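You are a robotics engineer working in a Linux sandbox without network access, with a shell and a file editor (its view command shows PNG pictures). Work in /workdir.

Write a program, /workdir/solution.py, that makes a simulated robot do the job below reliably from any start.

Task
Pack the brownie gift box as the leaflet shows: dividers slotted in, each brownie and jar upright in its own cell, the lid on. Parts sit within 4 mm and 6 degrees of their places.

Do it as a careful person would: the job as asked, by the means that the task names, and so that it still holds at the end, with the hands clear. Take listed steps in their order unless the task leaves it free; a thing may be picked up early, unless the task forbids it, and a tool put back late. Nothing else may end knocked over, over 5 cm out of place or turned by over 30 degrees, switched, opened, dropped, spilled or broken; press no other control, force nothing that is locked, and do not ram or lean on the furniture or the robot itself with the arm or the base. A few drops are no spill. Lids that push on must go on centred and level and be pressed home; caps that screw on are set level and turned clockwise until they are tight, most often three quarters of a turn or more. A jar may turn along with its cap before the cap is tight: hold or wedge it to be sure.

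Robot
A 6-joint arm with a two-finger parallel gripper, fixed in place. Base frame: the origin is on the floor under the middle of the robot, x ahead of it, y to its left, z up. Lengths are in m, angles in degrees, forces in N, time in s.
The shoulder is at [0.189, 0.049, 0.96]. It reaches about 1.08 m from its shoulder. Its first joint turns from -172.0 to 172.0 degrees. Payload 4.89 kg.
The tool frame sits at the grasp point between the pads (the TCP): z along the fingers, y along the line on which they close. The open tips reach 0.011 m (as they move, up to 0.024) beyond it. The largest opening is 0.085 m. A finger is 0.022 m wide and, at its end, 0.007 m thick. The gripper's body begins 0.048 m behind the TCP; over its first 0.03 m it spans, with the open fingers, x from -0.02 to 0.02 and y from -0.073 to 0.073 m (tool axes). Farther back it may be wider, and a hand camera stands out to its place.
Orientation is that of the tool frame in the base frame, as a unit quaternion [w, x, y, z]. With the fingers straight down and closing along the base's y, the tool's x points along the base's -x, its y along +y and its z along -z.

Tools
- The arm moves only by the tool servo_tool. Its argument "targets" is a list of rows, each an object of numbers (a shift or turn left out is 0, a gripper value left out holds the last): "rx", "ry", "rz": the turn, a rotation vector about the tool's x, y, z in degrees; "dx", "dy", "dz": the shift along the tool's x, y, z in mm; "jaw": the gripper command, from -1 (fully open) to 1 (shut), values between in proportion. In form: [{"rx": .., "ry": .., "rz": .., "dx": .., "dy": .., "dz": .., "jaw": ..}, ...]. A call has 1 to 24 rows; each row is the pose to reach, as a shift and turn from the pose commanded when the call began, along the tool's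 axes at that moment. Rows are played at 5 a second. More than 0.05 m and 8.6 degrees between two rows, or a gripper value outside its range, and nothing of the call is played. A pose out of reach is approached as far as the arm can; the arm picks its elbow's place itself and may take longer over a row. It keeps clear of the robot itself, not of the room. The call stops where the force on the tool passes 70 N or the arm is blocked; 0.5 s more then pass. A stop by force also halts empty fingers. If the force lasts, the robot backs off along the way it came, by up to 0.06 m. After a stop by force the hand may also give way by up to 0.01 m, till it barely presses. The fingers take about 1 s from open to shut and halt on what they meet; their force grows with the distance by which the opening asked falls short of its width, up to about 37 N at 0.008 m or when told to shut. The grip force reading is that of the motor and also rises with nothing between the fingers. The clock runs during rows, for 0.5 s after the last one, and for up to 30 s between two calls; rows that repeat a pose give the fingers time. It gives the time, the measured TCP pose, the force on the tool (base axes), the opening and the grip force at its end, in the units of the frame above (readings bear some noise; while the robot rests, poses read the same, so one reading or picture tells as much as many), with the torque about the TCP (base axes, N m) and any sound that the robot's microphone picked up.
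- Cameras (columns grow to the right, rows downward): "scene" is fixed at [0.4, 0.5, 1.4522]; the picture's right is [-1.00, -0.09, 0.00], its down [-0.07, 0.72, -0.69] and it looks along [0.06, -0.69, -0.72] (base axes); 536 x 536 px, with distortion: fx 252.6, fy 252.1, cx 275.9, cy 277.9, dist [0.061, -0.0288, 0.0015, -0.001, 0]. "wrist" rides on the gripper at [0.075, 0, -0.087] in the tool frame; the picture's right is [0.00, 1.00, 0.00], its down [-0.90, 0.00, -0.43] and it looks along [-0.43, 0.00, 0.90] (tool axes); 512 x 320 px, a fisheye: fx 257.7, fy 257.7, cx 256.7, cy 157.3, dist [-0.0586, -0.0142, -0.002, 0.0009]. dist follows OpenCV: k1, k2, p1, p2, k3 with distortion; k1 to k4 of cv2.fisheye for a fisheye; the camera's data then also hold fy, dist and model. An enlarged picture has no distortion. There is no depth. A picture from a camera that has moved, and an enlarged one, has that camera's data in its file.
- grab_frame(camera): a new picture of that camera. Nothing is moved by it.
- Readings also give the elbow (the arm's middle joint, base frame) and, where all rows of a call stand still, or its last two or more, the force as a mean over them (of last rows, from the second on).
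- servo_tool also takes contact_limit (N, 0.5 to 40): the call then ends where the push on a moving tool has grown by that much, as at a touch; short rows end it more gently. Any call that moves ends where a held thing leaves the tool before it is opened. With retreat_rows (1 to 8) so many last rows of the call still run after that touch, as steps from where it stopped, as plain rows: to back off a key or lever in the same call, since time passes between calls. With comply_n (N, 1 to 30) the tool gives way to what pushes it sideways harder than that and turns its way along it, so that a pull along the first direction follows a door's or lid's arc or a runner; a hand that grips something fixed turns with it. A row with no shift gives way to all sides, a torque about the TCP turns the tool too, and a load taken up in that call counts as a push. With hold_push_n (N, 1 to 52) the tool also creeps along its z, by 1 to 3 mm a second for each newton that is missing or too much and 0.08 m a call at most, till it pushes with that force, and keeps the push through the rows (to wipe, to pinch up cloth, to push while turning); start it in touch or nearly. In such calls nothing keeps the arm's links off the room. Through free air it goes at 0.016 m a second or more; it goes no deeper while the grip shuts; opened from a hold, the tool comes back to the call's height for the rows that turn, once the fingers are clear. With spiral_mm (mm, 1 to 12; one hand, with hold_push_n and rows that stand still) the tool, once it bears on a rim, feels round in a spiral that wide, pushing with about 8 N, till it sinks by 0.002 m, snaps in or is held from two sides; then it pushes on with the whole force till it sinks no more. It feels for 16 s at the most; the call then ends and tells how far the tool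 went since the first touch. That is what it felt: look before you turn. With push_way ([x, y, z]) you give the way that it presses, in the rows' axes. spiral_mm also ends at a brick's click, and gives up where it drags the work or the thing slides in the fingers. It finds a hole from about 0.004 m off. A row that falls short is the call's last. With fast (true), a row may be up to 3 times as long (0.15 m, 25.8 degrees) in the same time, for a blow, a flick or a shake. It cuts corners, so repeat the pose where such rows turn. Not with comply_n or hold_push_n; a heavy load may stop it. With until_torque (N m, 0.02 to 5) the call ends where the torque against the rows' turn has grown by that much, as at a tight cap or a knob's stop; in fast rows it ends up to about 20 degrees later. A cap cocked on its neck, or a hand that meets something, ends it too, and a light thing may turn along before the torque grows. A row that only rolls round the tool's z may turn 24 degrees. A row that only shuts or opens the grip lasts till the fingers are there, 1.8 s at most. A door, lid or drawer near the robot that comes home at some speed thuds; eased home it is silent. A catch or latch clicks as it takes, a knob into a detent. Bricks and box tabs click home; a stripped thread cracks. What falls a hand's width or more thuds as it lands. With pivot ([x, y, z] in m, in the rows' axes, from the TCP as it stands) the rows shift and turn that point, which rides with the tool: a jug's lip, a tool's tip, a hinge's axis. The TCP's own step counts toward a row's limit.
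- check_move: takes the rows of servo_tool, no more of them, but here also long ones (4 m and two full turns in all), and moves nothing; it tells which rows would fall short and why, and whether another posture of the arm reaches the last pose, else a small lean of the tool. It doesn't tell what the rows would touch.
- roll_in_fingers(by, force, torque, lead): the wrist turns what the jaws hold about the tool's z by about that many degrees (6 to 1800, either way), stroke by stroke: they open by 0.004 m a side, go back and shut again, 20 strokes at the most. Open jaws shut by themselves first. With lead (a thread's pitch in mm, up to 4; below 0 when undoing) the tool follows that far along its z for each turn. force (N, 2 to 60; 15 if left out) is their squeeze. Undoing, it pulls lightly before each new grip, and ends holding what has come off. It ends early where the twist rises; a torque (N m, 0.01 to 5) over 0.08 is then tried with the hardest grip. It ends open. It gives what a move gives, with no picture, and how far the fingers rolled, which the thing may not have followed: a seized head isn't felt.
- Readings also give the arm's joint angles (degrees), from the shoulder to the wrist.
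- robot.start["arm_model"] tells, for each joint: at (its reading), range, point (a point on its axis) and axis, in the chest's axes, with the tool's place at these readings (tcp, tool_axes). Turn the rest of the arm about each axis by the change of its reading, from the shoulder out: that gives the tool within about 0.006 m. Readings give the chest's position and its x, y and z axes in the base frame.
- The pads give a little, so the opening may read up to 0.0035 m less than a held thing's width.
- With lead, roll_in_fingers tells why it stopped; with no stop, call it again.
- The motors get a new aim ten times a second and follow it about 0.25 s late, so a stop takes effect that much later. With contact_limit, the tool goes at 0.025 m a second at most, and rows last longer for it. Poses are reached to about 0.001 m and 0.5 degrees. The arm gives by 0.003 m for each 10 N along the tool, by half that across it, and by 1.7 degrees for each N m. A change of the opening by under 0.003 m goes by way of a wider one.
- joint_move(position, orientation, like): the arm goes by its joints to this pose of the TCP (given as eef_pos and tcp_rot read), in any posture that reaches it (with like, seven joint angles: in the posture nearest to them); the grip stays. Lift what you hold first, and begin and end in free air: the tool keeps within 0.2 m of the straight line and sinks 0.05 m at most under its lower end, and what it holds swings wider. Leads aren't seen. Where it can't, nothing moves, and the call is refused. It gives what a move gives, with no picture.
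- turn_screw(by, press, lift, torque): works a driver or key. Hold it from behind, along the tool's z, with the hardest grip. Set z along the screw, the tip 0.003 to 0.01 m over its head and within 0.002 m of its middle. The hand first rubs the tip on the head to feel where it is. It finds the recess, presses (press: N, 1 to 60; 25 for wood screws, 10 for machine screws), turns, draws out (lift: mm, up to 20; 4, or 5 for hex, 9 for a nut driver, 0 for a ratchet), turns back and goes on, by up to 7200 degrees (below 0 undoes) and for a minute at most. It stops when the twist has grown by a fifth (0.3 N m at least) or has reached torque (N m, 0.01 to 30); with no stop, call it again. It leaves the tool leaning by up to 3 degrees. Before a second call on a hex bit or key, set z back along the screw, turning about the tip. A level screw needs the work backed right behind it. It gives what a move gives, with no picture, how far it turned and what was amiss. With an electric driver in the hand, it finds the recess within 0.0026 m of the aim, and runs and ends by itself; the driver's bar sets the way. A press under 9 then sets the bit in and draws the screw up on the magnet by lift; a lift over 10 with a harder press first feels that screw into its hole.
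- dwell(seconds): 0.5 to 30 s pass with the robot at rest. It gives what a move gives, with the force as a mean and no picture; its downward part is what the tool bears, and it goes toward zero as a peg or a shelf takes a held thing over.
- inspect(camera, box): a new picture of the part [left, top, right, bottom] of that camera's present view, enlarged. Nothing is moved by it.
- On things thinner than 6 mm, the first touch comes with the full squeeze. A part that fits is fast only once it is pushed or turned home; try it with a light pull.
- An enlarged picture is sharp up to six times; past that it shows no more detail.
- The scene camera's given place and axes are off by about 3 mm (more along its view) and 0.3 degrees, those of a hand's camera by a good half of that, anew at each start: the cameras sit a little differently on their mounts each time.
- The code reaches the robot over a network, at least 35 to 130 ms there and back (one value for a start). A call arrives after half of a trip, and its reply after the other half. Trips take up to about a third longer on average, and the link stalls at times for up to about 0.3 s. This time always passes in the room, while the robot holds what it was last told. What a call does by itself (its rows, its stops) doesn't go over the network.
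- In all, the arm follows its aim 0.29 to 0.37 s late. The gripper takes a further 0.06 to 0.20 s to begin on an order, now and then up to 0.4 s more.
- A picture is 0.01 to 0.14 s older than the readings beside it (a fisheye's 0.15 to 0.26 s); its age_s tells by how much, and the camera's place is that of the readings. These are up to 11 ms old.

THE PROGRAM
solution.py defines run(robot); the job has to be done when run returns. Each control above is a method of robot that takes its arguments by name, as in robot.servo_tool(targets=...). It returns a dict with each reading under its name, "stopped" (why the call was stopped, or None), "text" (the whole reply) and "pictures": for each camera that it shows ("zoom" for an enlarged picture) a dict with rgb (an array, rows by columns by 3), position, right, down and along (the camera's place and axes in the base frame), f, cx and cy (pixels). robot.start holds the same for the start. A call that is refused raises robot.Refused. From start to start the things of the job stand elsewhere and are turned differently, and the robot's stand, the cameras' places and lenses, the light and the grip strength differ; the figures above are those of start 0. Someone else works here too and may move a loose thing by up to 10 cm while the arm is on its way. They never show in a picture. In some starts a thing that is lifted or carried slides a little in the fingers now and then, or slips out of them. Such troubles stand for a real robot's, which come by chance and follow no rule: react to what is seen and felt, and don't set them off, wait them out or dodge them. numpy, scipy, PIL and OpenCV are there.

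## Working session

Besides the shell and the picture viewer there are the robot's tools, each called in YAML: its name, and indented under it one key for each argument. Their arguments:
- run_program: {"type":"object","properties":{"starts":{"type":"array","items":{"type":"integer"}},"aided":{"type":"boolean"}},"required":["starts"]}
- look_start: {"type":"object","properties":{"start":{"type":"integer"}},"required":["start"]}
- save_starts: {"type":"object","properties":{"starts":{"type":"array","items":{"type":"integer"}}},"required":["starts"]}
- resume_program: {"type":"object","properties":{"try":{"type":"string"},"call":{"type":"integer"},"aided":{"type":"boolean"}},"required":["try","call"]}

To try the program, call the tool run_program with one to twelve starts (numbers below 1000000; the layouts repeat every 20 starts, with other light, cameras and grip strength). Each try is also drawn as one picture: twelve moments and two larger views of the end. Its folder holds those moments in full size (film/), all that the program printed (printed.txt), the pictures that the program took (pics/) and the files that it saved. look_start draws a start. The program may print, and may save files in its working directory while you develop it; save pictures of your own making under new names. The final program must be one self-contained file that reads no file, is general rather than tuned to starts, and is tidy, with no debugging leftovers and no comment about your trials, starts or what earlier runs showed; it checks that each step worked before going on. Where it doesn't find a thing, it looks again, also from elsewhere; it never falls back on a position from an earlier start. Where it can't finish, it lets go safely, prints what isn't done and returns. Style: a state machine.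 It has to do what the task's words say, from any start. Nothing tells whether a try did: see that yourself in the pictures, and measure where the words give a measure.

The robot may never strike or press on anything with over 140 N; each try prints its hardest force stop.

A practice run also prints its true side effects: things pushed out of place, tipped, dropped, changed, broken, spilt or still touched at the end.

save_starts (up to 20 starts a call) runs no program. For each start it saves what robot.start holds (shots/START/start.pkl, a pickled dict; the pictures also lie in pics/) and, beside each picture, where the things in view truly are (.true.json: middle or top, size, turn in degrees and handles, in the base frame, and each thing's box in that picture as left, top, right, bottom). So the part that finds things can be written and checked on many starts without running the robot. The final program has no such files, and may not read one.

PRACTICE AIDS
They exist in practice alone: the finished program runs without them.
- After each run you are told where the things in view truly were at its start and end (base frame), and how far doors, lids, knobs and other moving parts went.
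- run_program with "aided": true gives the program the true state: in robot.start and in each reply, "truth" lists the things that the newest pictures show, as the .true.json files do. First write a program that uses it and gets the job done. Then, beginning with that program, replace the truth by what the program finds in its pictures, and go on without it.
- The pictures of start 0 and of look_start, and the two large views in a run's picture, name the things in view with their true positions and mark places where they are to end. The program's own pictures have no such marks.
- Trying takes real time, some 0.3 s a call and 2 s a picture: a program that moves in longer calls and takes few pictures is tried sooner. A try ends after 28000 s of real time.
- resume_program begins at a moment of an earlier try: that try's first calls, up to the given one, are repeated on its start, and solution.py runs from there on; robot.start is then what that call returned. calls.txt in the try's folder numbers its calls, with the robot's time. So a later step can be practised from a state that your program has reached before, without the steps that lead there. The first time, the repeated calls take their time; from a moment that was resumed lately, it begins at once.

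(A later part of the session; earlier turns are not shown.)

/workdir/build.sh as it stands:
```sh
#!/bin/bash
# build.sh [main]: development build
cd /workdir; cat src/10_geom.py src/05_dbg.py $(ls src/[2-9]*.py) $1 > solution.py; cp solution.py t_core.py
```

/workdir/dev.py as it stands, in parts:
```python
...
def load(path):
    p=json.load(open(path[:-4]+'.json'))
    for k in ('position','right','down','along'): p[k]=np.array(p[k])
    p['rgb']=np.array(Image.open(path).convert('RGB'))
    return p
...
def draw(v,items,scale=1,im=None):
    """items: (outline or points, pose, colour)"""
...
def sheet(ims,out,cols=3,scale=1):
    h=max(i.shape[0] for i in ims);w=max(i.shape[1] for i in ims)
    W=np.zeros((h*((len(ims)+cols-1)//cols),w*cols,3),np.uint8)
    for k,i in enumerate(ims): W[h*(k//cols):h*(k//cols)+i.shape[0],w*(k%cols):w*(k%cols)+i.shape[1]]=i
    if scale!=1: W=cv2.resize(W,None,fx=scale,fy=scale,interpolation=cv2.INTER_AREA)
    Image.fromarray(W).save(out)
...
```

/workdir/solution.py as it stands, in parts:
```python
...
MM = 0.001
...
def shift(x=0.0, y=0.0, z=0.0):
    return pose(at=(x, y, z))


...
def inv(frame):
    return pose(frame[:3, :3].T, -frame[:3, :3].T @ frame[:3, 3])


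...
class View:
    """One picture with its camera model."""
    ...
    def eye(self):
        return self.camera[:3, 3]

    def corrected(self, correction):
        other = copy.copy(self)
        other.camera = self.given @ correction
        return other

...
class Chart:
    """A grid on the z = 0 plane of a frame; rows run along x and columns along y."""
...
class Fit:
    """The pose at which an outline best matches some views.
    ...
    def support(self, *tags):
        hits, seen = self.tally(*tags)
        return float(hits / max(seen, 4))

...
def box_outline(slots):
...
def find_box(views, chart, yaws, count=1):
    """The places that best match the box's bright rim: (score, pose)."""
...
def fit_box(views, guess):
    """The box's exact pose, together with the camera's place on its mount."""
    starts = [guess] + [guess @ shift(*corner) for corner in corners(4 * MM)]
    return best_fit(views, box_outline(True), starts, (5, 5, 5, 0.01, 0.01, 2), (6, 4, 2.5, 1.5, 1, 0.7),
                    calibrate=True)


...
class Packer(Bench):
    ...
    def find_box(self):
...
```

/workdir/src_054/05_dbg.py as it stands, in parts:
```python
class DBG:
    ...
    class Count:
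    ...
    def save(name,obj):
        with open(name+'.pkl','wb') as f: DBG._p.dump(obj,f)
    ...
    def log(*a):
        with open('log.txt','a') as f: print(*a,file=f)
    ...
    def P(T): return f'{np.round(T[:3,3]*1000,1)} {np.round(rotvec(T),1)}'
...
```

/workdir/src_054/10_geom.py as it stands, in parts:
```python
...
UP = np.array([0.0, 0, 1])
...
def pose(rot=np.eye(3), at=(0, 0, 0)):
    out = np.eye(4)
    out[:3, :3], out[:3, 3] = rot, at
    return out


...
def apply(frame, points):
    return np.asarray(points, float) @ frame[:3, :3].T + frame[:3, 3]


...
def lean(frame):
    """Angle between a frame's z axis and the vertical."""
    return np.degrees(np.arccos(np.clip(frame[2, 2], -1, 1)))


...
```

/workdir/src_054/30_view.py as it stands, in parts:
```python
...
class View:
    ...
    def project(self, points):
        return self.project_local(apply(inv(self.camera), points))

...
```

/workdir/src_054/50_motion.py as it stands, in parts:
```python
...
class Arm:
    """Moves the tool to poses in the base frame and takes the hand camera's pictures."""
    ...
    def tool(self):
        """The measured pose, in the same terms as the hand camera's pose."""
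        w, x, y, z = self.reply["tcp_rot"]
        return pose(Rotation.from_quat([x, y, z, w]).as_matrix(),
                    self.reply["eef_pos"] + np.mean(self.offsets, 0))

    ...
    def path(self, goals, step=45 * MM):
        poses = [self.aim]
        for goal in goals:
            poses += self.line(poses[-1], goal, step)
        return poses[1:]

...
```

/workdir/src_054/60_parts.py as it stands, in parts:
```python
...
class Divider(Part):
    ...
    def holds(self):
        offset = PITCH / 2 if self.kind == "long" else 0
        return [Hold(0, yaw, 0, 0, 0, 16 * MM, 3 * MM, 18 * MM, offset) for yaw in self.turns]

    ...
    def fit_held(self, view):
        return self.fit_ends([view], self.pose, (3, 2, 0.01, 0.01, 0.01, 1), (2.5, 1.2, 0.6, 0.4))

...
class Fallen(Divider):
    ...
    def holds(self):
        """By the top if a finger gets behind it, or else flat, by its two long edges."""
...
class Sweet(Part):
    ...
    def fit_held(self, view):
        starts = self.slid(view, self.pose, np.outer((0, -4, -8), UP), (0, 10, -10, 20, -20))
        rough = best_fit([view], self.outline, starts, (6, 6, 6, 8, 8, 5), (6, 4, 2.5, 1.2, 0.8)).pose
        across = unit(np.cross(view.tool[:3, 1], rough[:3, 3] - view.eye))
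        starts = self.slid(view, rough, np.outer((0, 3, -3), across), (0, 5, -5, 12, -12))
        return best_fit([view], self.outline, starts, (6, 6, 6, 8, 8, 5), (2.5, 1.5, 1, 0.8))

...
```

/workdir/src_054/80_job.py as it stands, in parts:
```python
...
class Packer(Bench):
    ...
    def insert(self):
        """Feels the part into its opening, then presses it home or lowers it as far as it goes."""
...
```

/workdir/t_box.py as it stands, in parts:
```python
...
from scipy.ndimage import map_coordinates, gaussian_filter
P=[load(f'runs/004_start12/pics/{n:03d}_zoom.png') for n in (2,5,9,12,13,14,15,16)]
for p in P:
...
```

View /workdir/v/a.png

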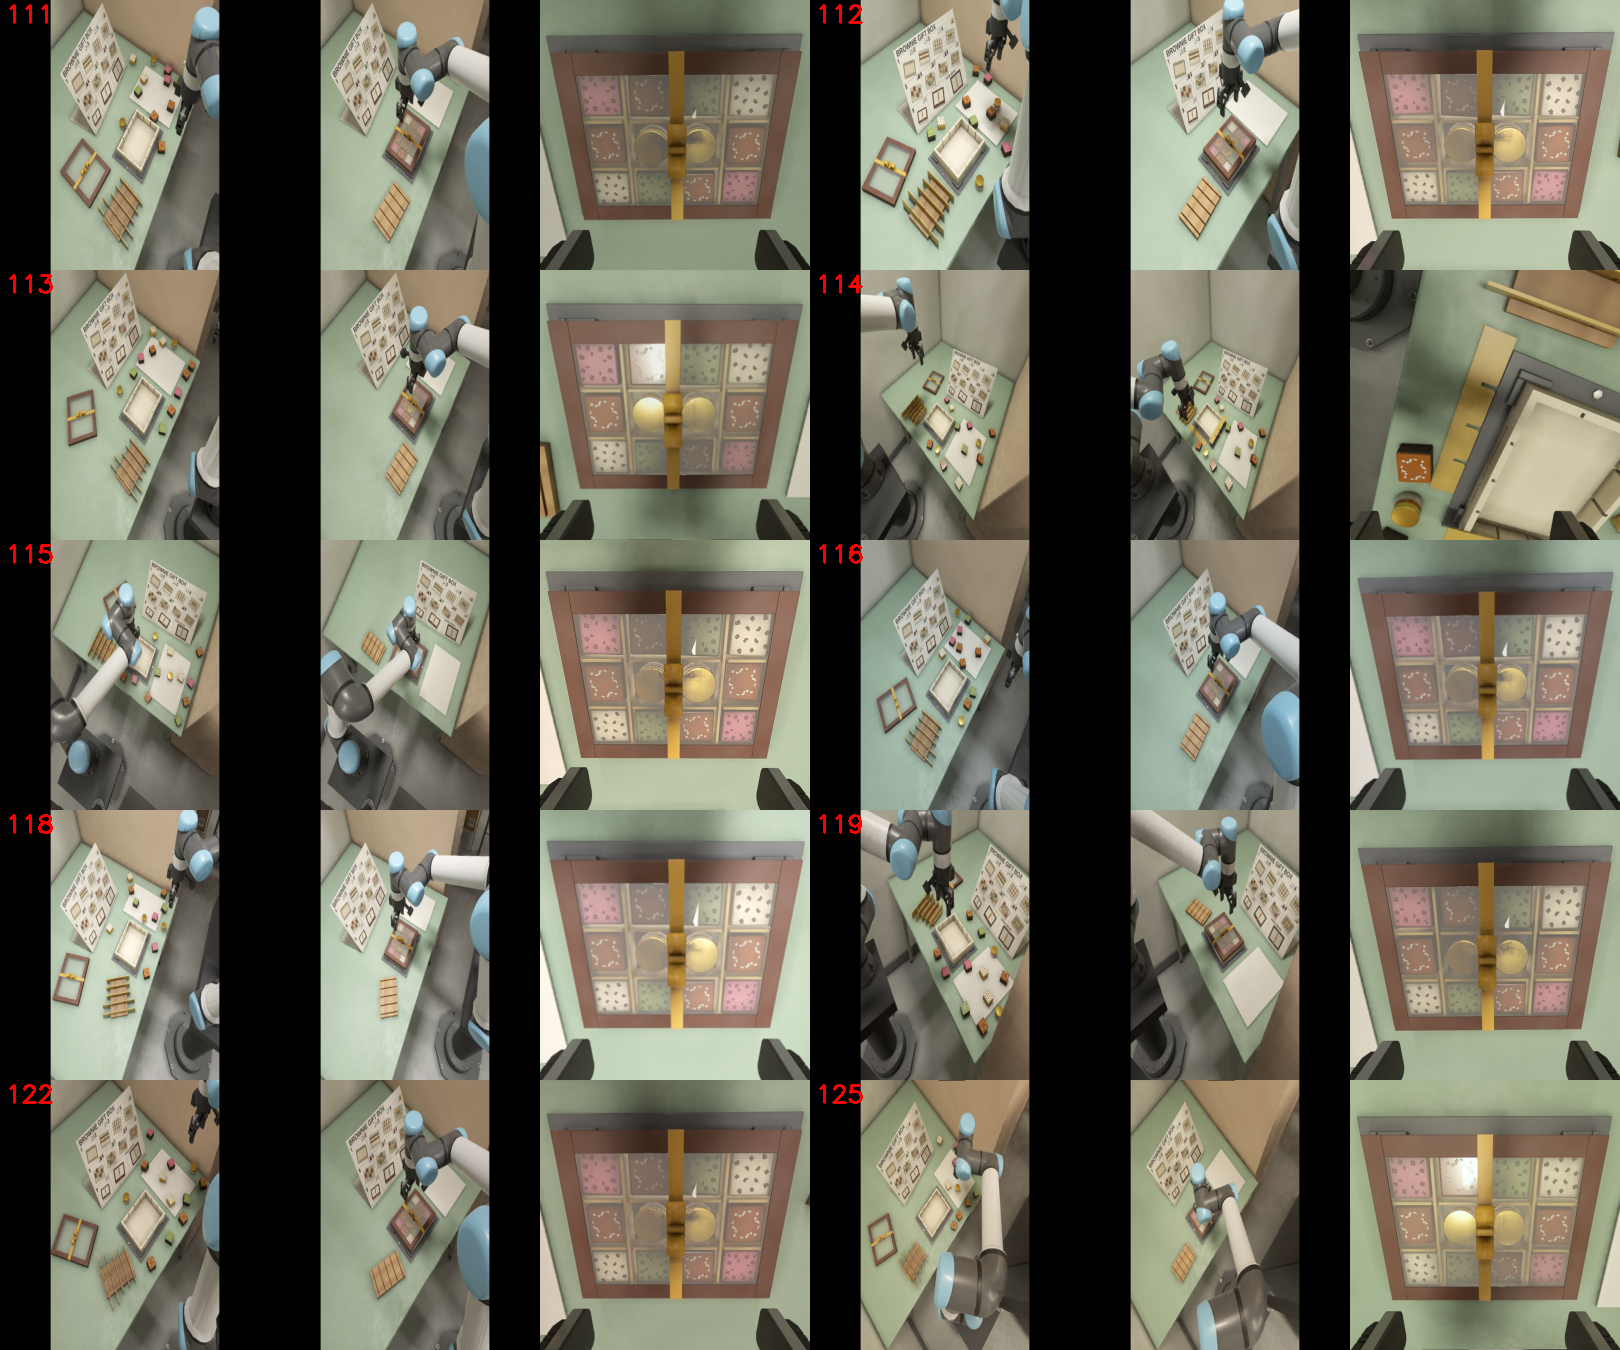

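View /workdir/runs/054_start114/film.png

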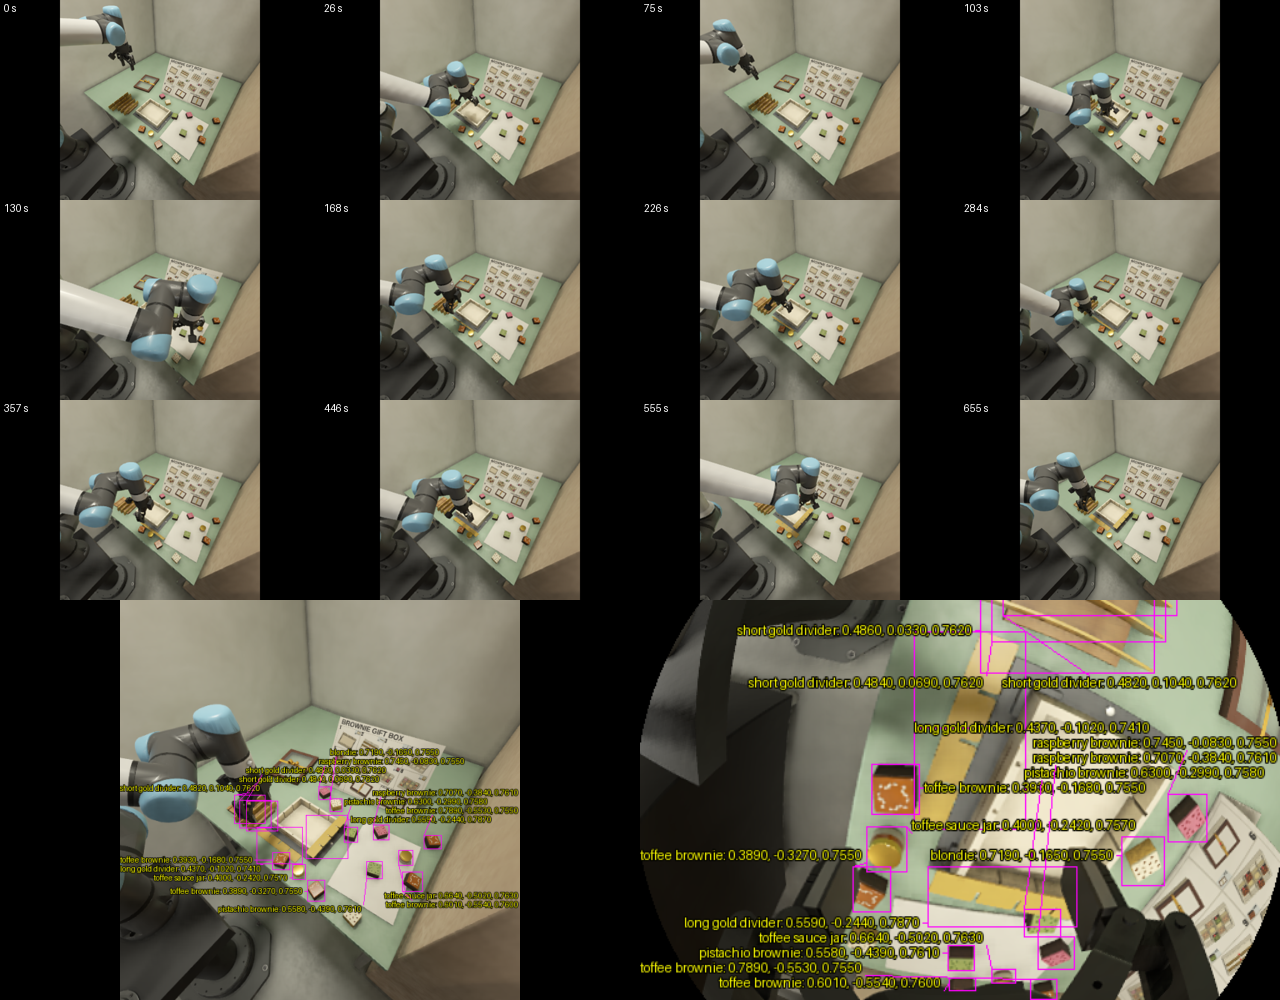

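```bash
cd /workdir && grep -v "check_move" runs/054_start114/calls.txt | awk '{printf "%s:%s:%s ", $1,int($2),substr($4,1,2); if (NF>4) {for(i=5;i<=NF;i++) printf "%s ",$i}} END{print ""}' | cut -c1-6000; ls runs/054_start114/pics | grep png | tr '\n' ' ' | sed 's/_zoom.png//g'
```

```text
2:7:se 3:7:in 4:8:gr 6:10:se 7:10:in 9:14:se 10:15:in 12:20:se 13:22:se 14:22:in 16:26:se 17:26:in 20:30:se 21:30:in 24:33:se 25:33:in 28:36:se 29:36:in 32:39:se 33:39:in 36:42:se 37:42:in 40:45:se 41:45:in 44:77:se 45:77:in 48:80:se 49:82:se 50:84:se 51:86:se 53:90:se 54:90:in 55:92:se 56:94:se 57:97:se 58:98:se 59:100:se 61:102:se 62:104:se 63:106:se 64:108:se 65:110:se 66:111:se 67:113:se 68:114:se 71:117:se 72:117:in 75:120:se 76:121:in 79:126:se 80:126:in 83:133:se 84:133:in 87:138:se 88:138:in 91:144:se 92:144:in 95:151:se 96:151:in 99:158:se 100:158:in 103:162:se 104:162:in 107:166:se 108:166:in 111:171:se 112:171:in 115:173:se 116:173:in 119:185:se 120:185:in 123:187:se 124:189:se 125:191:se 126:192:se 128:196:se 129:196:in 130:198:se 131:201:se 132:203:se 133:205:se 134:206:se 136:208:se 137:210:se 138:212:se 139:214:se 140:215:se 141:217:se 142:218:se 143:220:se 146:224:se 147:224:in 150:228:se 151:228:in 154:233:se 155:234:in 158:239:se 159:239:in 162:244:se 163:244:in 166:250:se 167:250:in 170:257:se 171:257:in 174:265:se 175:265:in 178:268:se 179:268:in 182:272:se 183:272:in 186:280:se 187:284:se 188:289:se 189:292:se 192:297:se 193:300:se 194:301:in 197:304:se 198:304:in 201:308:se 202:308:in 206:315:se 207:315:in 210:319:se 211:319:in 214:322:se 215:323:in 218:326:se 220:328:se 221:330:se 222:332:se 223:334:se 224:336:se 225:339:se 228:344:se 229:344:in 233:349:se 234:349:in 237:353:se 238:353:in 241:357:se 242:357:in 246:364:se 247:365:se 249:367:se 250:369:se 251:370:se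 252:372:se 253:374:se 254:376:se 257:381:se 258:381:in 263:389:se 264:390:in 267:393:se 268:393:in 271:397:se 272:397:in 276:401:se 278:403:se 279:405:se 280:406:se 281:408:se 282:410:se 283:412:se 286:417:se 287:417:in 292:426:se 293:428:se 294:432:se 295:437:se 296:440:se 299:445:se 300:449:se 301:449:in 304:452:se 305:452:in 308:456:se 309:456:in 312:463:se 313:468:se 314:473:se 315:475:se 318:481:se 319:484:se 320:484:in 323:488:se 324:488:in 327:492:se 328:492:in 332:499:se 333:499:in 336:502:se 337:503:in 340:506:se 341:506:in 345:513:se 346:513:in 349:517:se 350:517:in 353:521:se 354:521:in 357:524:se 359:525:se 360:527:se 361:529:se 362:531:se 363:533:se 366:534:se 368:538:se 369:542:se 370:544:se 371:546:se 375:551:se 376:555:se 377:555:in 380:559:se 381:559:in 384:562:se 385:562:in 386:564:se 389:567:se 390:567:in 393:571:se 394:572:in 397:577:se 398:577:in 401:583:se 402:583:in 405:588:se 406:588:in 409:594:se 410:594:in 413:599:se 414:599:in 417:608:se 418:608:in 421:611:se 422:611:in 425:615:se 426:615:in 429:622:se 430:626:se 431:628:se 432:633:se 433:635:se 436:641:se 437:644:se 438:644:in 441:648:se 442:648:in 445:652:se 446:652:in 447:654:se 448:655:se 
000_scene.png 000_wrist.png 004 005_wrist.png 008 012 017 021 025 030 034 039 043 048 053 064 086 091 095 100 105 109 114 119 123 127 132 136 141 151 171 176 180 185 189 193 198 202 207 211 224 228 232 237 242 246 261 266 270 275 292 298 302 307 322 338 342 346 358 362 366 372 376 380 385 389 393 418 422 426 431 435 439 443 448 452 456 460 464 468 481 485 490 
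```

```bash
cd /workdir && cat > /tmp/c.py <<'E'
import sys; sys.path.insert(0,'/workdir')
from dev import *
run=sys.argv[1]; ims=[]
for n in sys.argv[2:]:
    p=glob.glob(f'runs/{run}/pics/{int(n):03d}_*.png')[0]
    im=cv2.resize(np.array(Image.open(p).convert('RGB')),(330,330),interpolation=cv2.INTER_AREA); cv2.putText(im,n,(5,22),0,.8,(255,0,0),2); ims.append(im)
sheet(ims,'v/a.png',5,1)
E
python /tmp/c.py 054_start114 53 64 86 127 132 136 141 151 171 207 224 228 246 261 275 292 322 342 358 376 385 393 418 456 490
```

```text
(no output)
```

View /workdir/v/a.png

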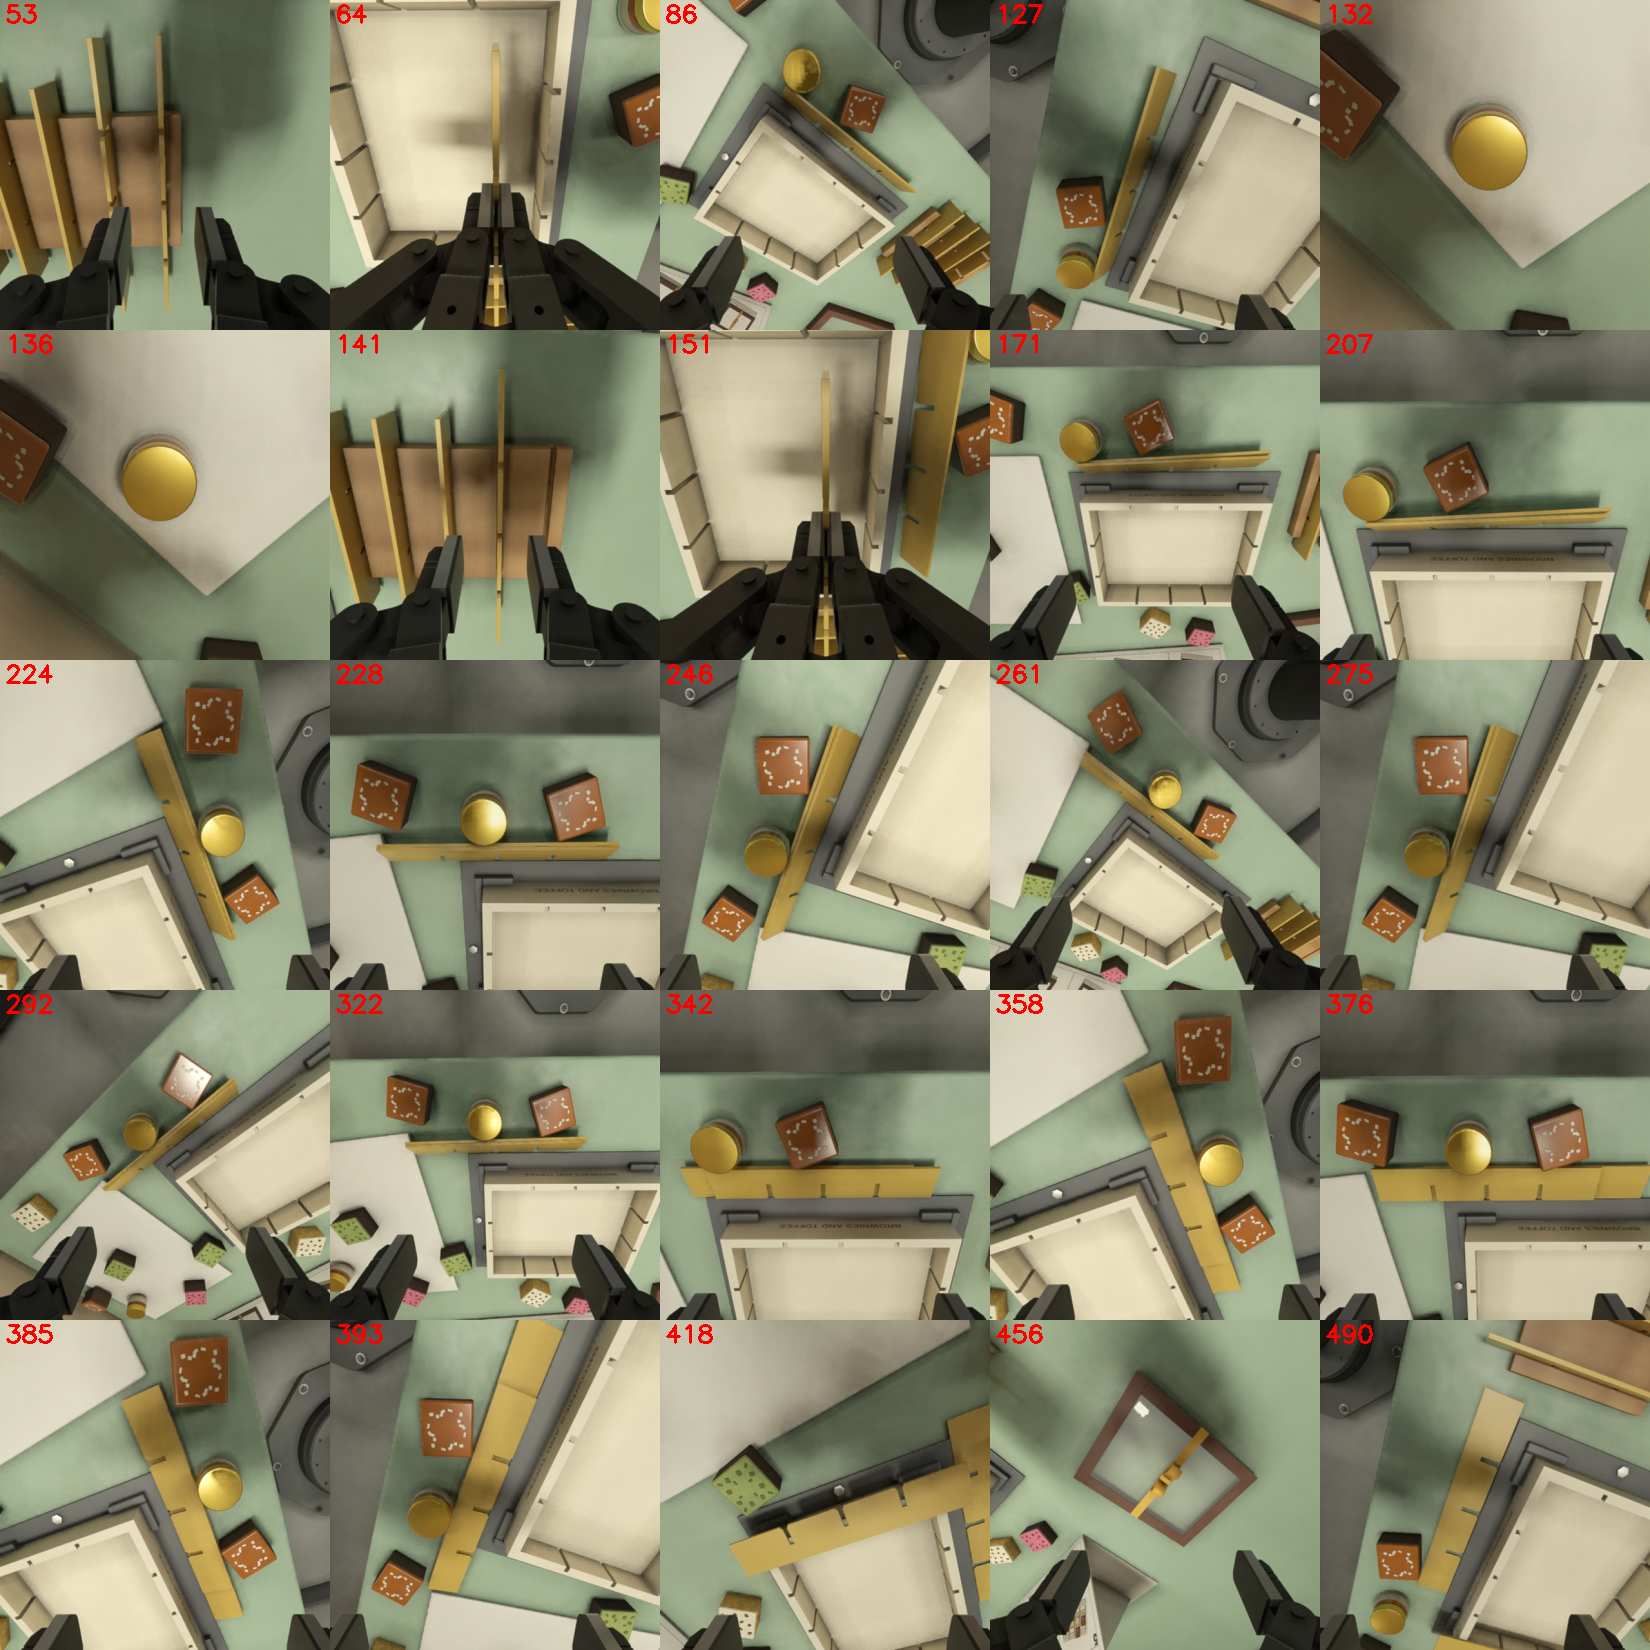

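```bash
cd /workdir && ./build.sh && cp final_054.py solution.py && cat runs/054_start114/pics/008_zoom.json; echo; cat > /tmp/d.py <<'E'
import sys; sys.path.insert(0,'/workdir')
from dev import *; from t_core import *
DBG.log=staticmethod(lambda *a:print(*a)); DBG.save=staticmethod(lambda *a:0)
R='runs/054_start114/pics/'
L=lambda n,c=np.eye(4),o=.085:View(load(glob.glob(R+f'{n:03d}_*.png')[0]),c,o)
v=L(4); guess=shift(.56,-.14,.786)
(_, place), = find_box([v], Chart(guess, (-0.15, 0.15), (-0.17, 0.17), 2 * MM), np.arange(-9, 9.1, 1.5))
fit = Fit([v], box_outline(False), place, (5, 5, 3, 0.01, 0.01, 2), (4, 3, 1.5)); print(fit.support(),DBG.P(fit.pose))
V=[L(n) for n in (8,12,17,21)]
f=fit_box(V,fit.pose); print(f.support(),f.support('rim'),f.support('slot'),DBG.P(f.pose),DBG.P(f.correction))
ims=[draw(w.corrected(f.correction),[(box_outline(True),f.pose,(255,0,0))],1) for w in V]
for n in (64,151):
    w=L(n,f.correction,.003)
    t=Fit([w], box_outline(False), f.pose, (3, 3, 0.01, 0.01, 0.01, 0.5), (3, 1.5, 1, 0.7)); print(n,t.support(),DBG.P(inv(f.pose)@t.pose),'tool',DBG.P(inv(f.pose)@w.tool))
    ims.append(draw(w,[(box_outline(True),f.pose,(255,0,0))],1))
sheet(ims,'v/a.png',3,1)
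E
python /tmp/d.py; grep -h "CAL" runs/*_start{14,34,54,74,94}/log.txt 2>/dev/null
```

```text
{"position": [0.5515, -0.1392, 1.0026], "right": [-0.0002, 1.0, -0.0041], "down": [0.9724, 0.0012, 0.2337], "along": [0.2337, -0.0039, -0.9723], "f": 426.3, "cx": 254.3, "cy": 351.8, "age_s": 0.241}
0.9721815553430009 [ 562.9 -139.9  784.5] [ 0.  0. -0.]
0.9635490225436213 0.9511144981023265 0.9963967005411783 [ 559.3 -139.6  786. ] [-0.  -0.  -0.1] [ 0.6 -2.6 -3.2] [-0.  -0.1  0. ]
64 0.8400265707898495 [-0.  0. -0.] [-0.  0. -0.] tool [-37.9   0.2  66.2] [-126.9  127.5    0.1]
151 0.8041456879162397 [ 0.2 -0.   0. ] [ 0.  -0.  -0.2] tool [-36.5  -0.8  66.7] [ 126.8 -127.4    0.1]
      CAL 0.77 0.84 [ 559.3 -139.2  786.8] [ 0.   0.  -0.3] [ 1.5 -0.5 -2.5] [-0.   0.   0.1]
      CAL 0.97 1.0 [ 559.1 -139.7  785.5] [-0.   0.  -0.3] [ 1.5 -0.  -3.4] [ 0.  -0.1  0.4]
```

View /workdir/v/a.png

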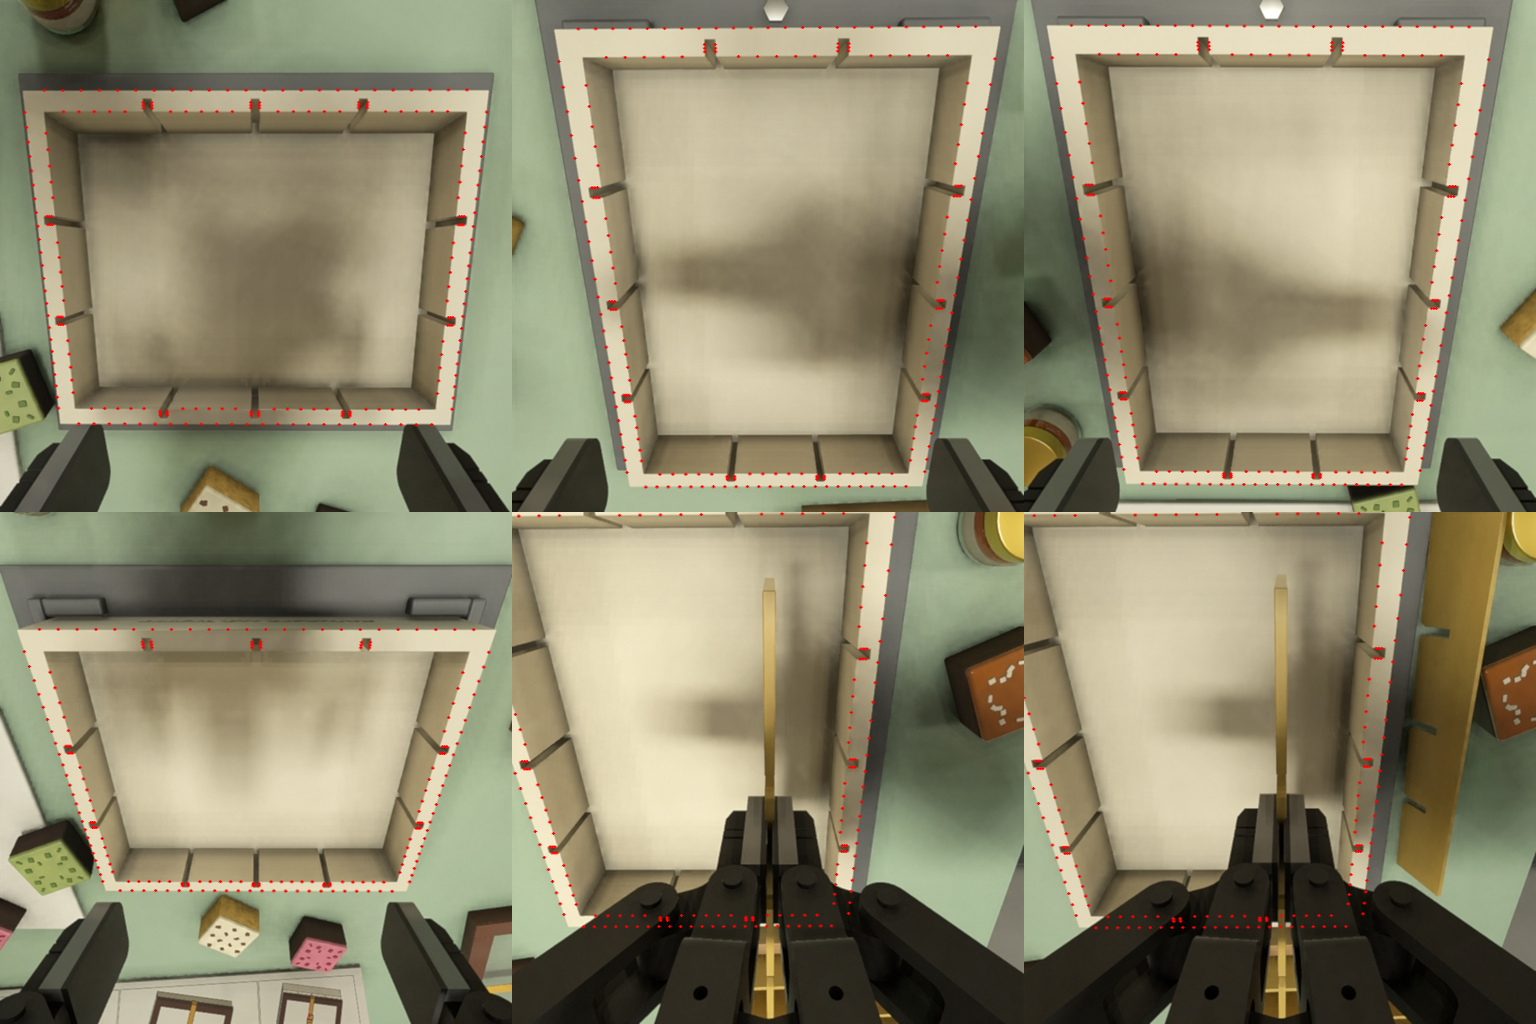

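```bash
cd /workdir && cat >> /tmp/d.py <<'E'
ims=[]
for n in (64,151):
    w=L(n,f.correction,.003)
    for yaw in (0,180):
        hold=Divider('long',np.eye(4)).holds()[yaw//180]
        part=Divider('long',w.tool@inv(hold.tool()))
        fit=part.fit_held(w); print(n,yaw,round(fit.support(),2),round(fit.support('end'),2),DBG.P(inv(part.pose)@fit.pose))
        for x in range(-12,13,4):
            g=Fit([w],part.outline,part.pose@shift(x*MM),(3, 2, 0.01, 0.01, 0.01, 1), (2.5, 1.2, 0.6, 0.4))
            if yaw==0: print('   ',x,[round(g.support(t),2) for t in ('top','tip','end')],DBG.P(inv(part.pose)@g.pose))
    im=draw(w,[(part.outline,fit.pose,(255,0,0))],6); u=(w.project(apply(fit.pose,[[.103,0,0],[-.103,0,0]]))*6).astype(int); u=u[np.argmin(u[:,1])]
    ims+= [im[u[1]-200:u[1]+300,u[0]-150:u[0]+150], cv2.resize(w.rgb,None,fx=6,fy=6,interpolation=cv2.INTER_CUBIC)[u[1]-200:u[1]+300,u[0]-150:u[0]+150]]
sheet(ims,'v/a.png',4,1)
E
python /tmp/d.py | tail -20; grep -h "held\|insert " runs/045_start{100,96,104}/log.txt | grep -v "^insert" | head -12
```

```text
64 0.8400265707898495 [-0.  0. -0.] [-0.  0. -0.] tool [-37.9   0.2  66.2] [-126.9  127.5    0.1]
151 0.8041456879162397 [ 0.2 -0.   0. ] [ 0.  -0.  -0.2] tool [-36.5  -0.8  66.7] [ 126.8 -127.4    0.1]
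64 0 0.88 0.92 [ 2.3  0.  -0. ] [0. 0. 0.]
    -12 [0.87, 0.0, 0.65] [-11.5  -0.   -0. ] [0. 0. 0.]
    -8 [0.86, 0.0, 0.36] [-8.7 -0.  -0. ] [0. 0. 0.]
    -4 [0.87, 0.44, 0.0] [-4. -0. -0.] [0.  0.  0.1]
    0 [0.91, 0.72, 0.83] [-0.7 -0.  -0. ] [0. 0. 0.]
    4 [0.87, 0.86, 0.92] [ 2.3  0.  -0. ] [0. 0. 0.]
    8 [0.9, 0.78, 0.0] [ 8.  0. -0.] [0. 0. 0.]
    12 [0.92, 0.76, 0.0] [12.  0. -0.] [0. 0. 0.]
64 180 0.88 0.92 [-2.3 -0.  -0. ] [-0. -0.  0.]
151 0 0.85 0.88 [ 2.7  0.  -0. ] [ 0.  0. -0.]
    -12 [0.82, 0.0, 0.0] [-12.  -0.  -0.] [0. 0. 0.]
    -8 [0.88, 0.0, 0.98] [-9.9  0.  -0. ] [ 0.  0. -0.]
    -4 [0.84, 0.43, 0.0] [-4.  0. -0.] [ 0.  0. -0.]
    0 [0.89, 0.81, 0.59] [-0.4  0.  -0. ] [ 0.  0. -0.]
    4 [0.86, 0.79, 0.88] [ 2.7  0.  -0. ] [ 0.  0. -0.]
    8 [0.87, 0.71, 0.0] [ 8.  0. -0.] [ 0.  0. -0.]
    12 [0.94, 0.77, 0.0] [12.  0. -0.] [ 0.  0. -0.]
151 180 0.85 0.88 [-2.7 -0.  -0. ] [-0. -0. -0.]
      held 0.92 0.99 [ 0.5 -0.2  0. ] [-0.  -0.   0.1]
      insert True [ 0.3 -0.7 -0.3] [ 0.2  0.  -0. ] -0.2 [-1.2  0.9 10.3]
      held 0.93 1.0 [-0.3  0.   0. ] [-0. -0.  0.]
      insert True [-0.8 -0.1 -0. ] [-0.   0.1  0. ] 0.0 [0.3 0.1 0.2]
      held 0.83 0.99 [ 0.9 -0.2 -0. ] [ 0.  -0.   0.2]
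      insert True [-0.3 -0.1 -0.6] [ 0.1 -0.  -0.1] -0.6 [-2.4  1.  10.7]
      held 0.83 1.0 [ 1.3  0.3 -0. ] [0. 0. 0.]
      insert True [0.5 0.2 0. ] [-0.2 -0.2  0.1] 0.0 [ 0.  -1.1  1. ]
      held 0.83 1.0 [ 1.8  0.4 -0. ] [0.  0.  0.2]
      insert True [0.3 0.3 0.1] [-0.   0.1 -0.1] 0.1 [-2.6  0.8 11.1]
    t231.5 n6 [ 426.2 -285.   853.5] err[-0.3 -0.1 -0.2] F[-0.1, -0.2, -0.6] T[0.03, -0.05, 0.01] w35.6 g0.1   stopped in row 6: the held thing left the tool; the commanded pose is now the measured one {'stopped in row 6': 'the held thing left the tool; the commanded pose is now the measured one'}
SETBACK 231.5 grasp jar a move was cut short stopped in row 6: the held thi [-134. -244.  114.]
```

View /workdir/v/a.png

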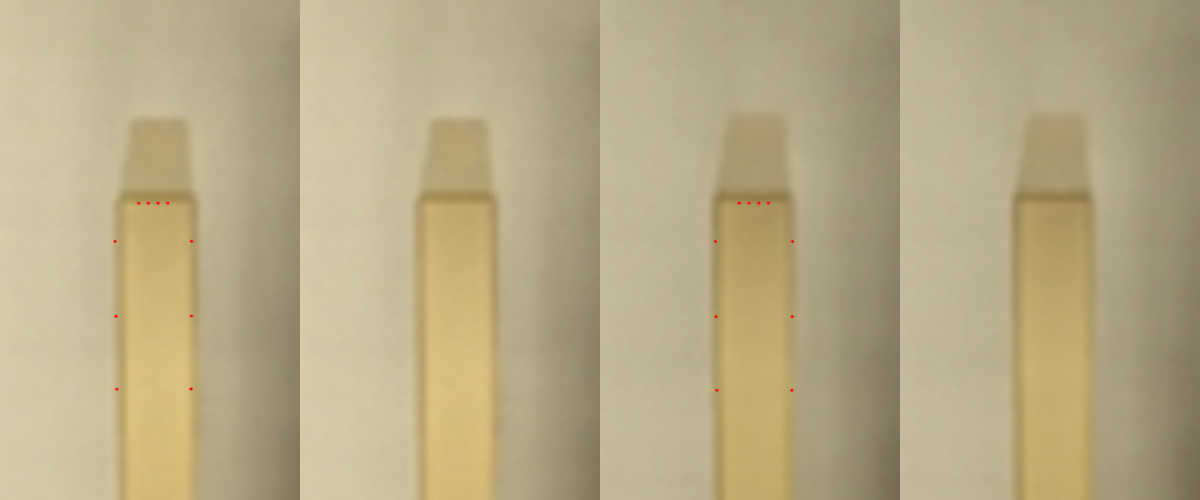

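```bash
cd /workdir && cat > /tmp/e.py <<'E'
import sys; sys.path.insert(0,'/workdir')
from dev import *; from t_core import *
import os,re
DBG.log=staticmethod(lambda *a:0); DBG.save=staticmethod(lambda *a:0)
ims=[]
for run in sorted(glob.glob('runs/054*')):
    P=sorted(glob.glob(run+'/pics/*_zoom.png'))
    L=lambda p,c=np.eye(4),o=.085:View(load(p),c,o)
    v=L(P[0]); V=[L(p) for p in P[1:5]]
    guess=shift(*V[0].eye[:2]+(.008,0),.786)
    (_, place), = find_box([v], Chart(guess, (-0.15, 0.15), (-0.17, 0.17), 2 * MM), np.arange(-9, 9.1, 1.5))
    f=fit_box(V,Fit([v], box_outline(False), place, (5, 5, 3, 0.01, 0.01, 2), (4, 3, 1.5)).pose)
    k=0
    for p in P[5:40]:
        w=L(p,f.correction,.003); t=inv(f.pose)@w.tool
        if abs(t[2,3]-.066)<.004 and np.abs(t[:2,3]).max()<.06 and k<1+('114' in run):
            k+=1
            part=Divider('long',w.tool@inv(Divider('long',np.eye(4)).holds()[0].tool())); fit=part.fit_held(w)
            e=apply(inv(w.tool)@fit.pose,[[.103,0,0],[-.103,0,0]])
            print(run,os.path.basename(p),round(f.support(),2),'cam',np.round(apply(inv(w.tool),w.eye)*1000,1),'end',np.round(e[:,0].max()*1000,1),round(fit.support('end'),2),'lean',round(180-lean(w.tool),1))
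            u=(w.project(apply(fit.pose,[[.103,0,0],[-.103,0,0]]))*5).astype(int); u=u[np.argmin(u[:,1])]
            im=cv2.resize(w.rgb,None,fx=5,fy=5,interpolation=cv2.INTER_CUBIC); n=(w.project(w.eye-UP)*5).astype(int); cv2.circle(im,(int(n[0]),int(n[1])),4,(0,0,255),-1); cv2.circle(im,(int(u[0]),int(u[1])),3,(255,0,0),-1)
            im=im[max(u[1]-150,0):u[1]+200,u[0]-70:u[0]+70].copy(); cv2.putText(im,run[-3:],(5,22),0,.8,(255,0,0),2); ims.append(im)
sheet(ims,'v/a.png',11,1)
E
python /tmp/e.py
```

```text
runs/054_start111 064_zoom.png 0.97 cam [ 76.    1.3 -89. ] end 79.8 0.99 lean 0.2
runs/054_start112 064_zoom.png 0.97 cam [ 74.2  -0.8 -84.8] end 78.1 1.0 lean 0.2
runs/054_start113 172_zoom.png 0.96 cam [ 75.4  -0.4 -88.8] end 66.0 0.0 lean 0.2
runs/054_start114 064_zoom.png 0.96 cam [ 78.8   0.6 -88.8] end 75.7 0.92 lean 0.1
runs/054_start114 151_zoom.png 0.96 cam [ 78.8   0.6 -88.8] end 75.3 0.88 lean 0.2
runs/054_start115 064_zoom.png 0.97 cam [ 72.9   0.7 -84.8] end 79.9 1.0 lean 0.2
runs/054_start116 069_zoom.png 0.92 cam [ 75.3   0.7 -87.6] end 79.6 0.92 lean 0.1
runs/054_start118 105_zoom.png 0.93 cam [ 73.8   1.4 -85.7] end 78.3 0.95 lean 0.1
runs/054_start119 069_zoom.png 0.97 cam [ 75.    2.6 -87.5] end 78.0 0.99 lean 0.3
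runs/054_start122 064_zoom.png 0.97 cam [ 74.6   0.  -88. ] end 79.9 0.99 lean 0.2
runs/054_start125 064_zoom.png 0.97 cam [ 77.7  -0.6 -91.1] end 79.0 0.9 lean 0.2
```

View /workdir/v/a.png

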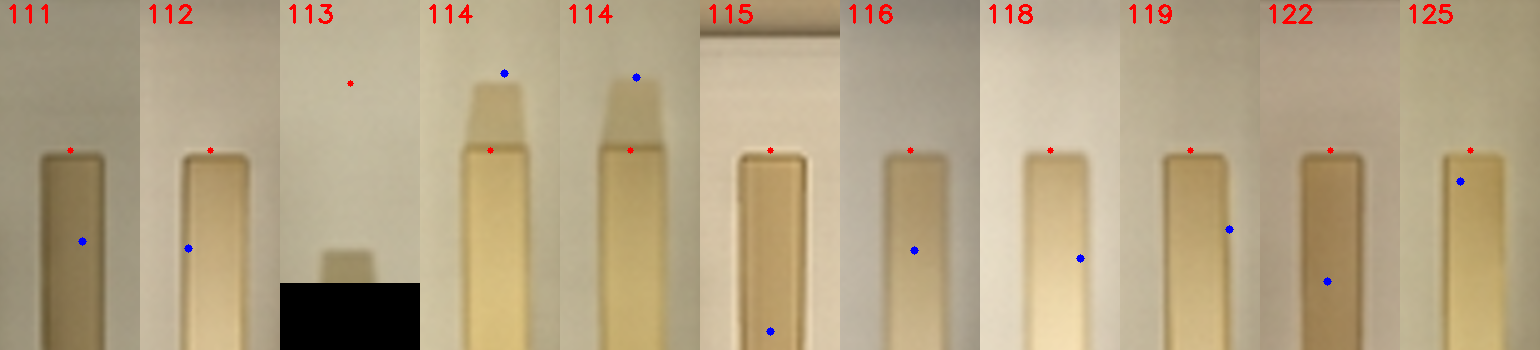

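```bash
cd /workdir && cat > main_tilt.py <<'E'


class Prober(Packer):
    """Practice only: logs the divider's true place after each move, stops after the long dividers."""
    def locate(self):
        if len(self.done) >= STOP or self.setbacks > 1:
            return self.finish
        return super().locate()
    def search(self):
        return self.finish


def run(robot):
    DBG.save('start', robot.start); robot = DBG.Count(robot)
    p = Prober(robot)
    old = Arm.follow
    def follow(arm, *a, **k):
        ok = old(arm, *a, **k)
        if p.load is not None and DBG.tag in ('grasp', 'carry', 'insert', 'level', 'lift_out', 'release'):
            r = robot.grab_frame(camera='wrist')
            near = [t for t in r.get('truth', []) if 'divider' in t['name']]
            t = min(near, key=lambda t: np.linalg.norm(np.array(t['middle']) - arm.tool[:3, 3]), default=None)
            if t: DBG.log('      TRUE', np.round(apply(inv(arm.tool), t['middle']) * 1000, 1), {k: v for k, v in t.items() if k not in ('name', 'box')})
        return ok
    Arm.follow = follow
    p.run(p.find_box)
STOP = 2
E
./build.sh main_tilt.py
```

```text
(no output)
```

run_program:
  starts: [114]
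  aided: true

```text
start 114: the program crashed; ended at 87 s after 52 calls; force stops 0; side effects: gb long0 is still touched; picture: runs/055_start114/film.png
truly, at the start (base frame, m): long gold divider middle [0.478, 0.176, 0.762], turned 3.0 degrees; long gold divider middle [0.48, 0.14, 0.762], turned 3.0 degrees; short gold divider middle [0.482, 0.104, 0.762], turned 3.0 degrees; short gold divider middle [0.484, 0.069, 0.762], turned 3.0 degrees; short gold divider middle [0.486, 0.033, 0.762], turned 3.0 degrees; toffee sauce jar middle [0.417, -0.242, 0.757], turned -34.0 degrees; toffee sauce jar middle [0.653, -0.486, 0.763], turned -176.0 degrees; toffee brownie middle [0.393, -0.327, 0.755], turned -21.0 degrees; toffee brownie middle [0.404, -0.169, 0.755], turned -155.0 degrees; toffee brownie middle [0.586, -0.53, 0.76], turned 9.0 degrees; toffee brownie middle [0.789, -0.553, 0.755], turned 128.0 degrees; pistachio brownie middle [0.554, -0.412, 0.761], turned 11.0 degrees; pistachio brownie middle [0.634, -0.293, 0.76], turned 14.0 degrees; raspberry brownie middle [0.708, -0.374, 0.761], turned 49.0 degrees; raspberry brownie middle [0.745, -0.083, 0.755], turned 162.0 degrees; blondie middle [0.719, -0.165, 0.755], turned 147.0 degrees
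truly, at the end (base frame, m): long gold divider middle [0.477, 0.177, 0.832], turned 3.0 degrees; long gold divider middle [0.48, 0.14, 0.762], turned 3.0 degrees; short gold divider middle [0.482, 0.104, 0.762], turned 3.0 degrees; short gold divider middle [0.484, 0.069, 0.762], turned 3.0 degrees; short gold divider middle [0.486, 0.033, 0.762], turned 3.0 degrees; toffee sauce jar middle [0.417, -0.242, 0.757], turned -34.0 degrees; toffee sauce jar middle [0.653, -0.486, 0.763], turned -176.0 degrees; toffee brownie middle [0.393, -0.327, 0.755], turned -21.0 degrees; toffee brownie middle [0.404, -0.169, 0.755], turned -155.0 degrees; toffee brownie middle [0.586, -0.53, 0.76], turned 9.0 degrees; toffee brownie middle [0.789, -0.553, 0.755], turned 128.0 degrees; pistachio brownie middle [0.554, -0.412, 0.761], turned 11.0 degrees; pistachio brownie middle [0.634, -0.293, 0.76], turned 14.0 degrees; raspberry brownie middle [0.708, -0.374, 0.761], turned 49.0 degrees; raspberry brownie middle [0.745, -0.083, 0.755], turned 162.0 degrees; blondie middle [0.719, -0.165, 0.755], turned 147.0 degrees
Traceback (most recent call last):
  File "solution.py", line 2327, in run
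    p.run(p.find_box)
    ~~~~~^^^^^^^^^^^^
  File "solution.py", line 1814, in run
    state = state()
  File "solution.py", line 1968, in grasp
    self.lift(20 * MM, HOVER)
    ~~~~~~~~~^^^^^^^^^^^^^^^^
  File "solution.py", line 1973, in lift
    self.move(*(shift(z=height) @ self.arm.aim for height in heights), step=25 * MM, rest=0)
    ~~~~~~~~~^^^^^^^^^^^^^^^^^^^^^^^^^^^^^^^^^^^^^^^^^^^^^^^^^^^^^^^^^^^^^^^^^^^^^^^^^^^^^^^
  File "solution.py", line 1594, in move
    if not self.arm.move(*goals, **options):
           ~~~~~~~~~~~~~^^^^^^^^^^^^^^^^^^^
  File "solution.py", line 753, in move
    return self.follow(poses + [poses[-1]] * rest, **options)
           ~~~~~~~~~~~^^^^^^^^^^^^^^^^^^^^^^^^^^^^^^^^^^^^^^^
  File "solution.py", line 2323, in follow
    t = min(near, key=lambda t: np.linalg.norm(np.array(t['middle']) - arm.tool[:3, 3]), default=None)
  File "solution.py", line 2323, in <lambda>
    t = min(near, key=lambda t: np.linalg.norm(np.array(t['middle']) - arm.tool[:3, 3]), default=None)
                                                        ~^^^^^^^^^^
KeyError: 'middle'
```

```bash
cd /workdir && cp final_054.py solution.py; awk '/^grasp/{f=1} f' runs/055_start114/log.txt | cut -c1-230 | head -90
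```

```text
grasp long #45
      plan long 4.1 (0.0, 0.0, 0.0, 0.0, 0.0, 0.016, 0.003, 0.018, 0.025, 0.0)
      route 20 1
    t80.7 n6 [452.8 176.7 810.4] err[ 0.3  0.9 -0.5] F[0.4, -0.01, -0.02] T[-0.02, 0.0, 0.0] w16.4 g0.0    
    t82.8 n3 [452.9 175.8 785.5] err[ 0.4  0.  -0.4] F[0.07, 0.04, -0.29] T[0.0, 0.02, 0.01] w16.4 g0.1 {'contact_limit': 6}   
    t84.6 n3 [452.9 175.8 785.6] err[ 0.3  0.  -0.2] F[0.06, -0.1, -0.05] T[0.05, 0.02, 0.0] w2.7 g39.2    
    t86.5 n6 [452.4 176.  855.4] err[-0.2  0.2 -0.4] F[-0.1, -0.3, 0.7] T[0.0, 0.0, 0.0] w2.7 g38.8    
```

```bash
cd /workdir && python - <<'E'
import json,glob
t=json.load(open(glob.glob('shots/14/pics/*scene.true.json')[0])); t=t if isinstance(t,list) else list(t.values())[0]
print(t[0])
E
```

```text
Traceback (most recent call last):
  File "<stdin>", line 3, in <module>
TypeError: 'float' object is not subscriptable
```

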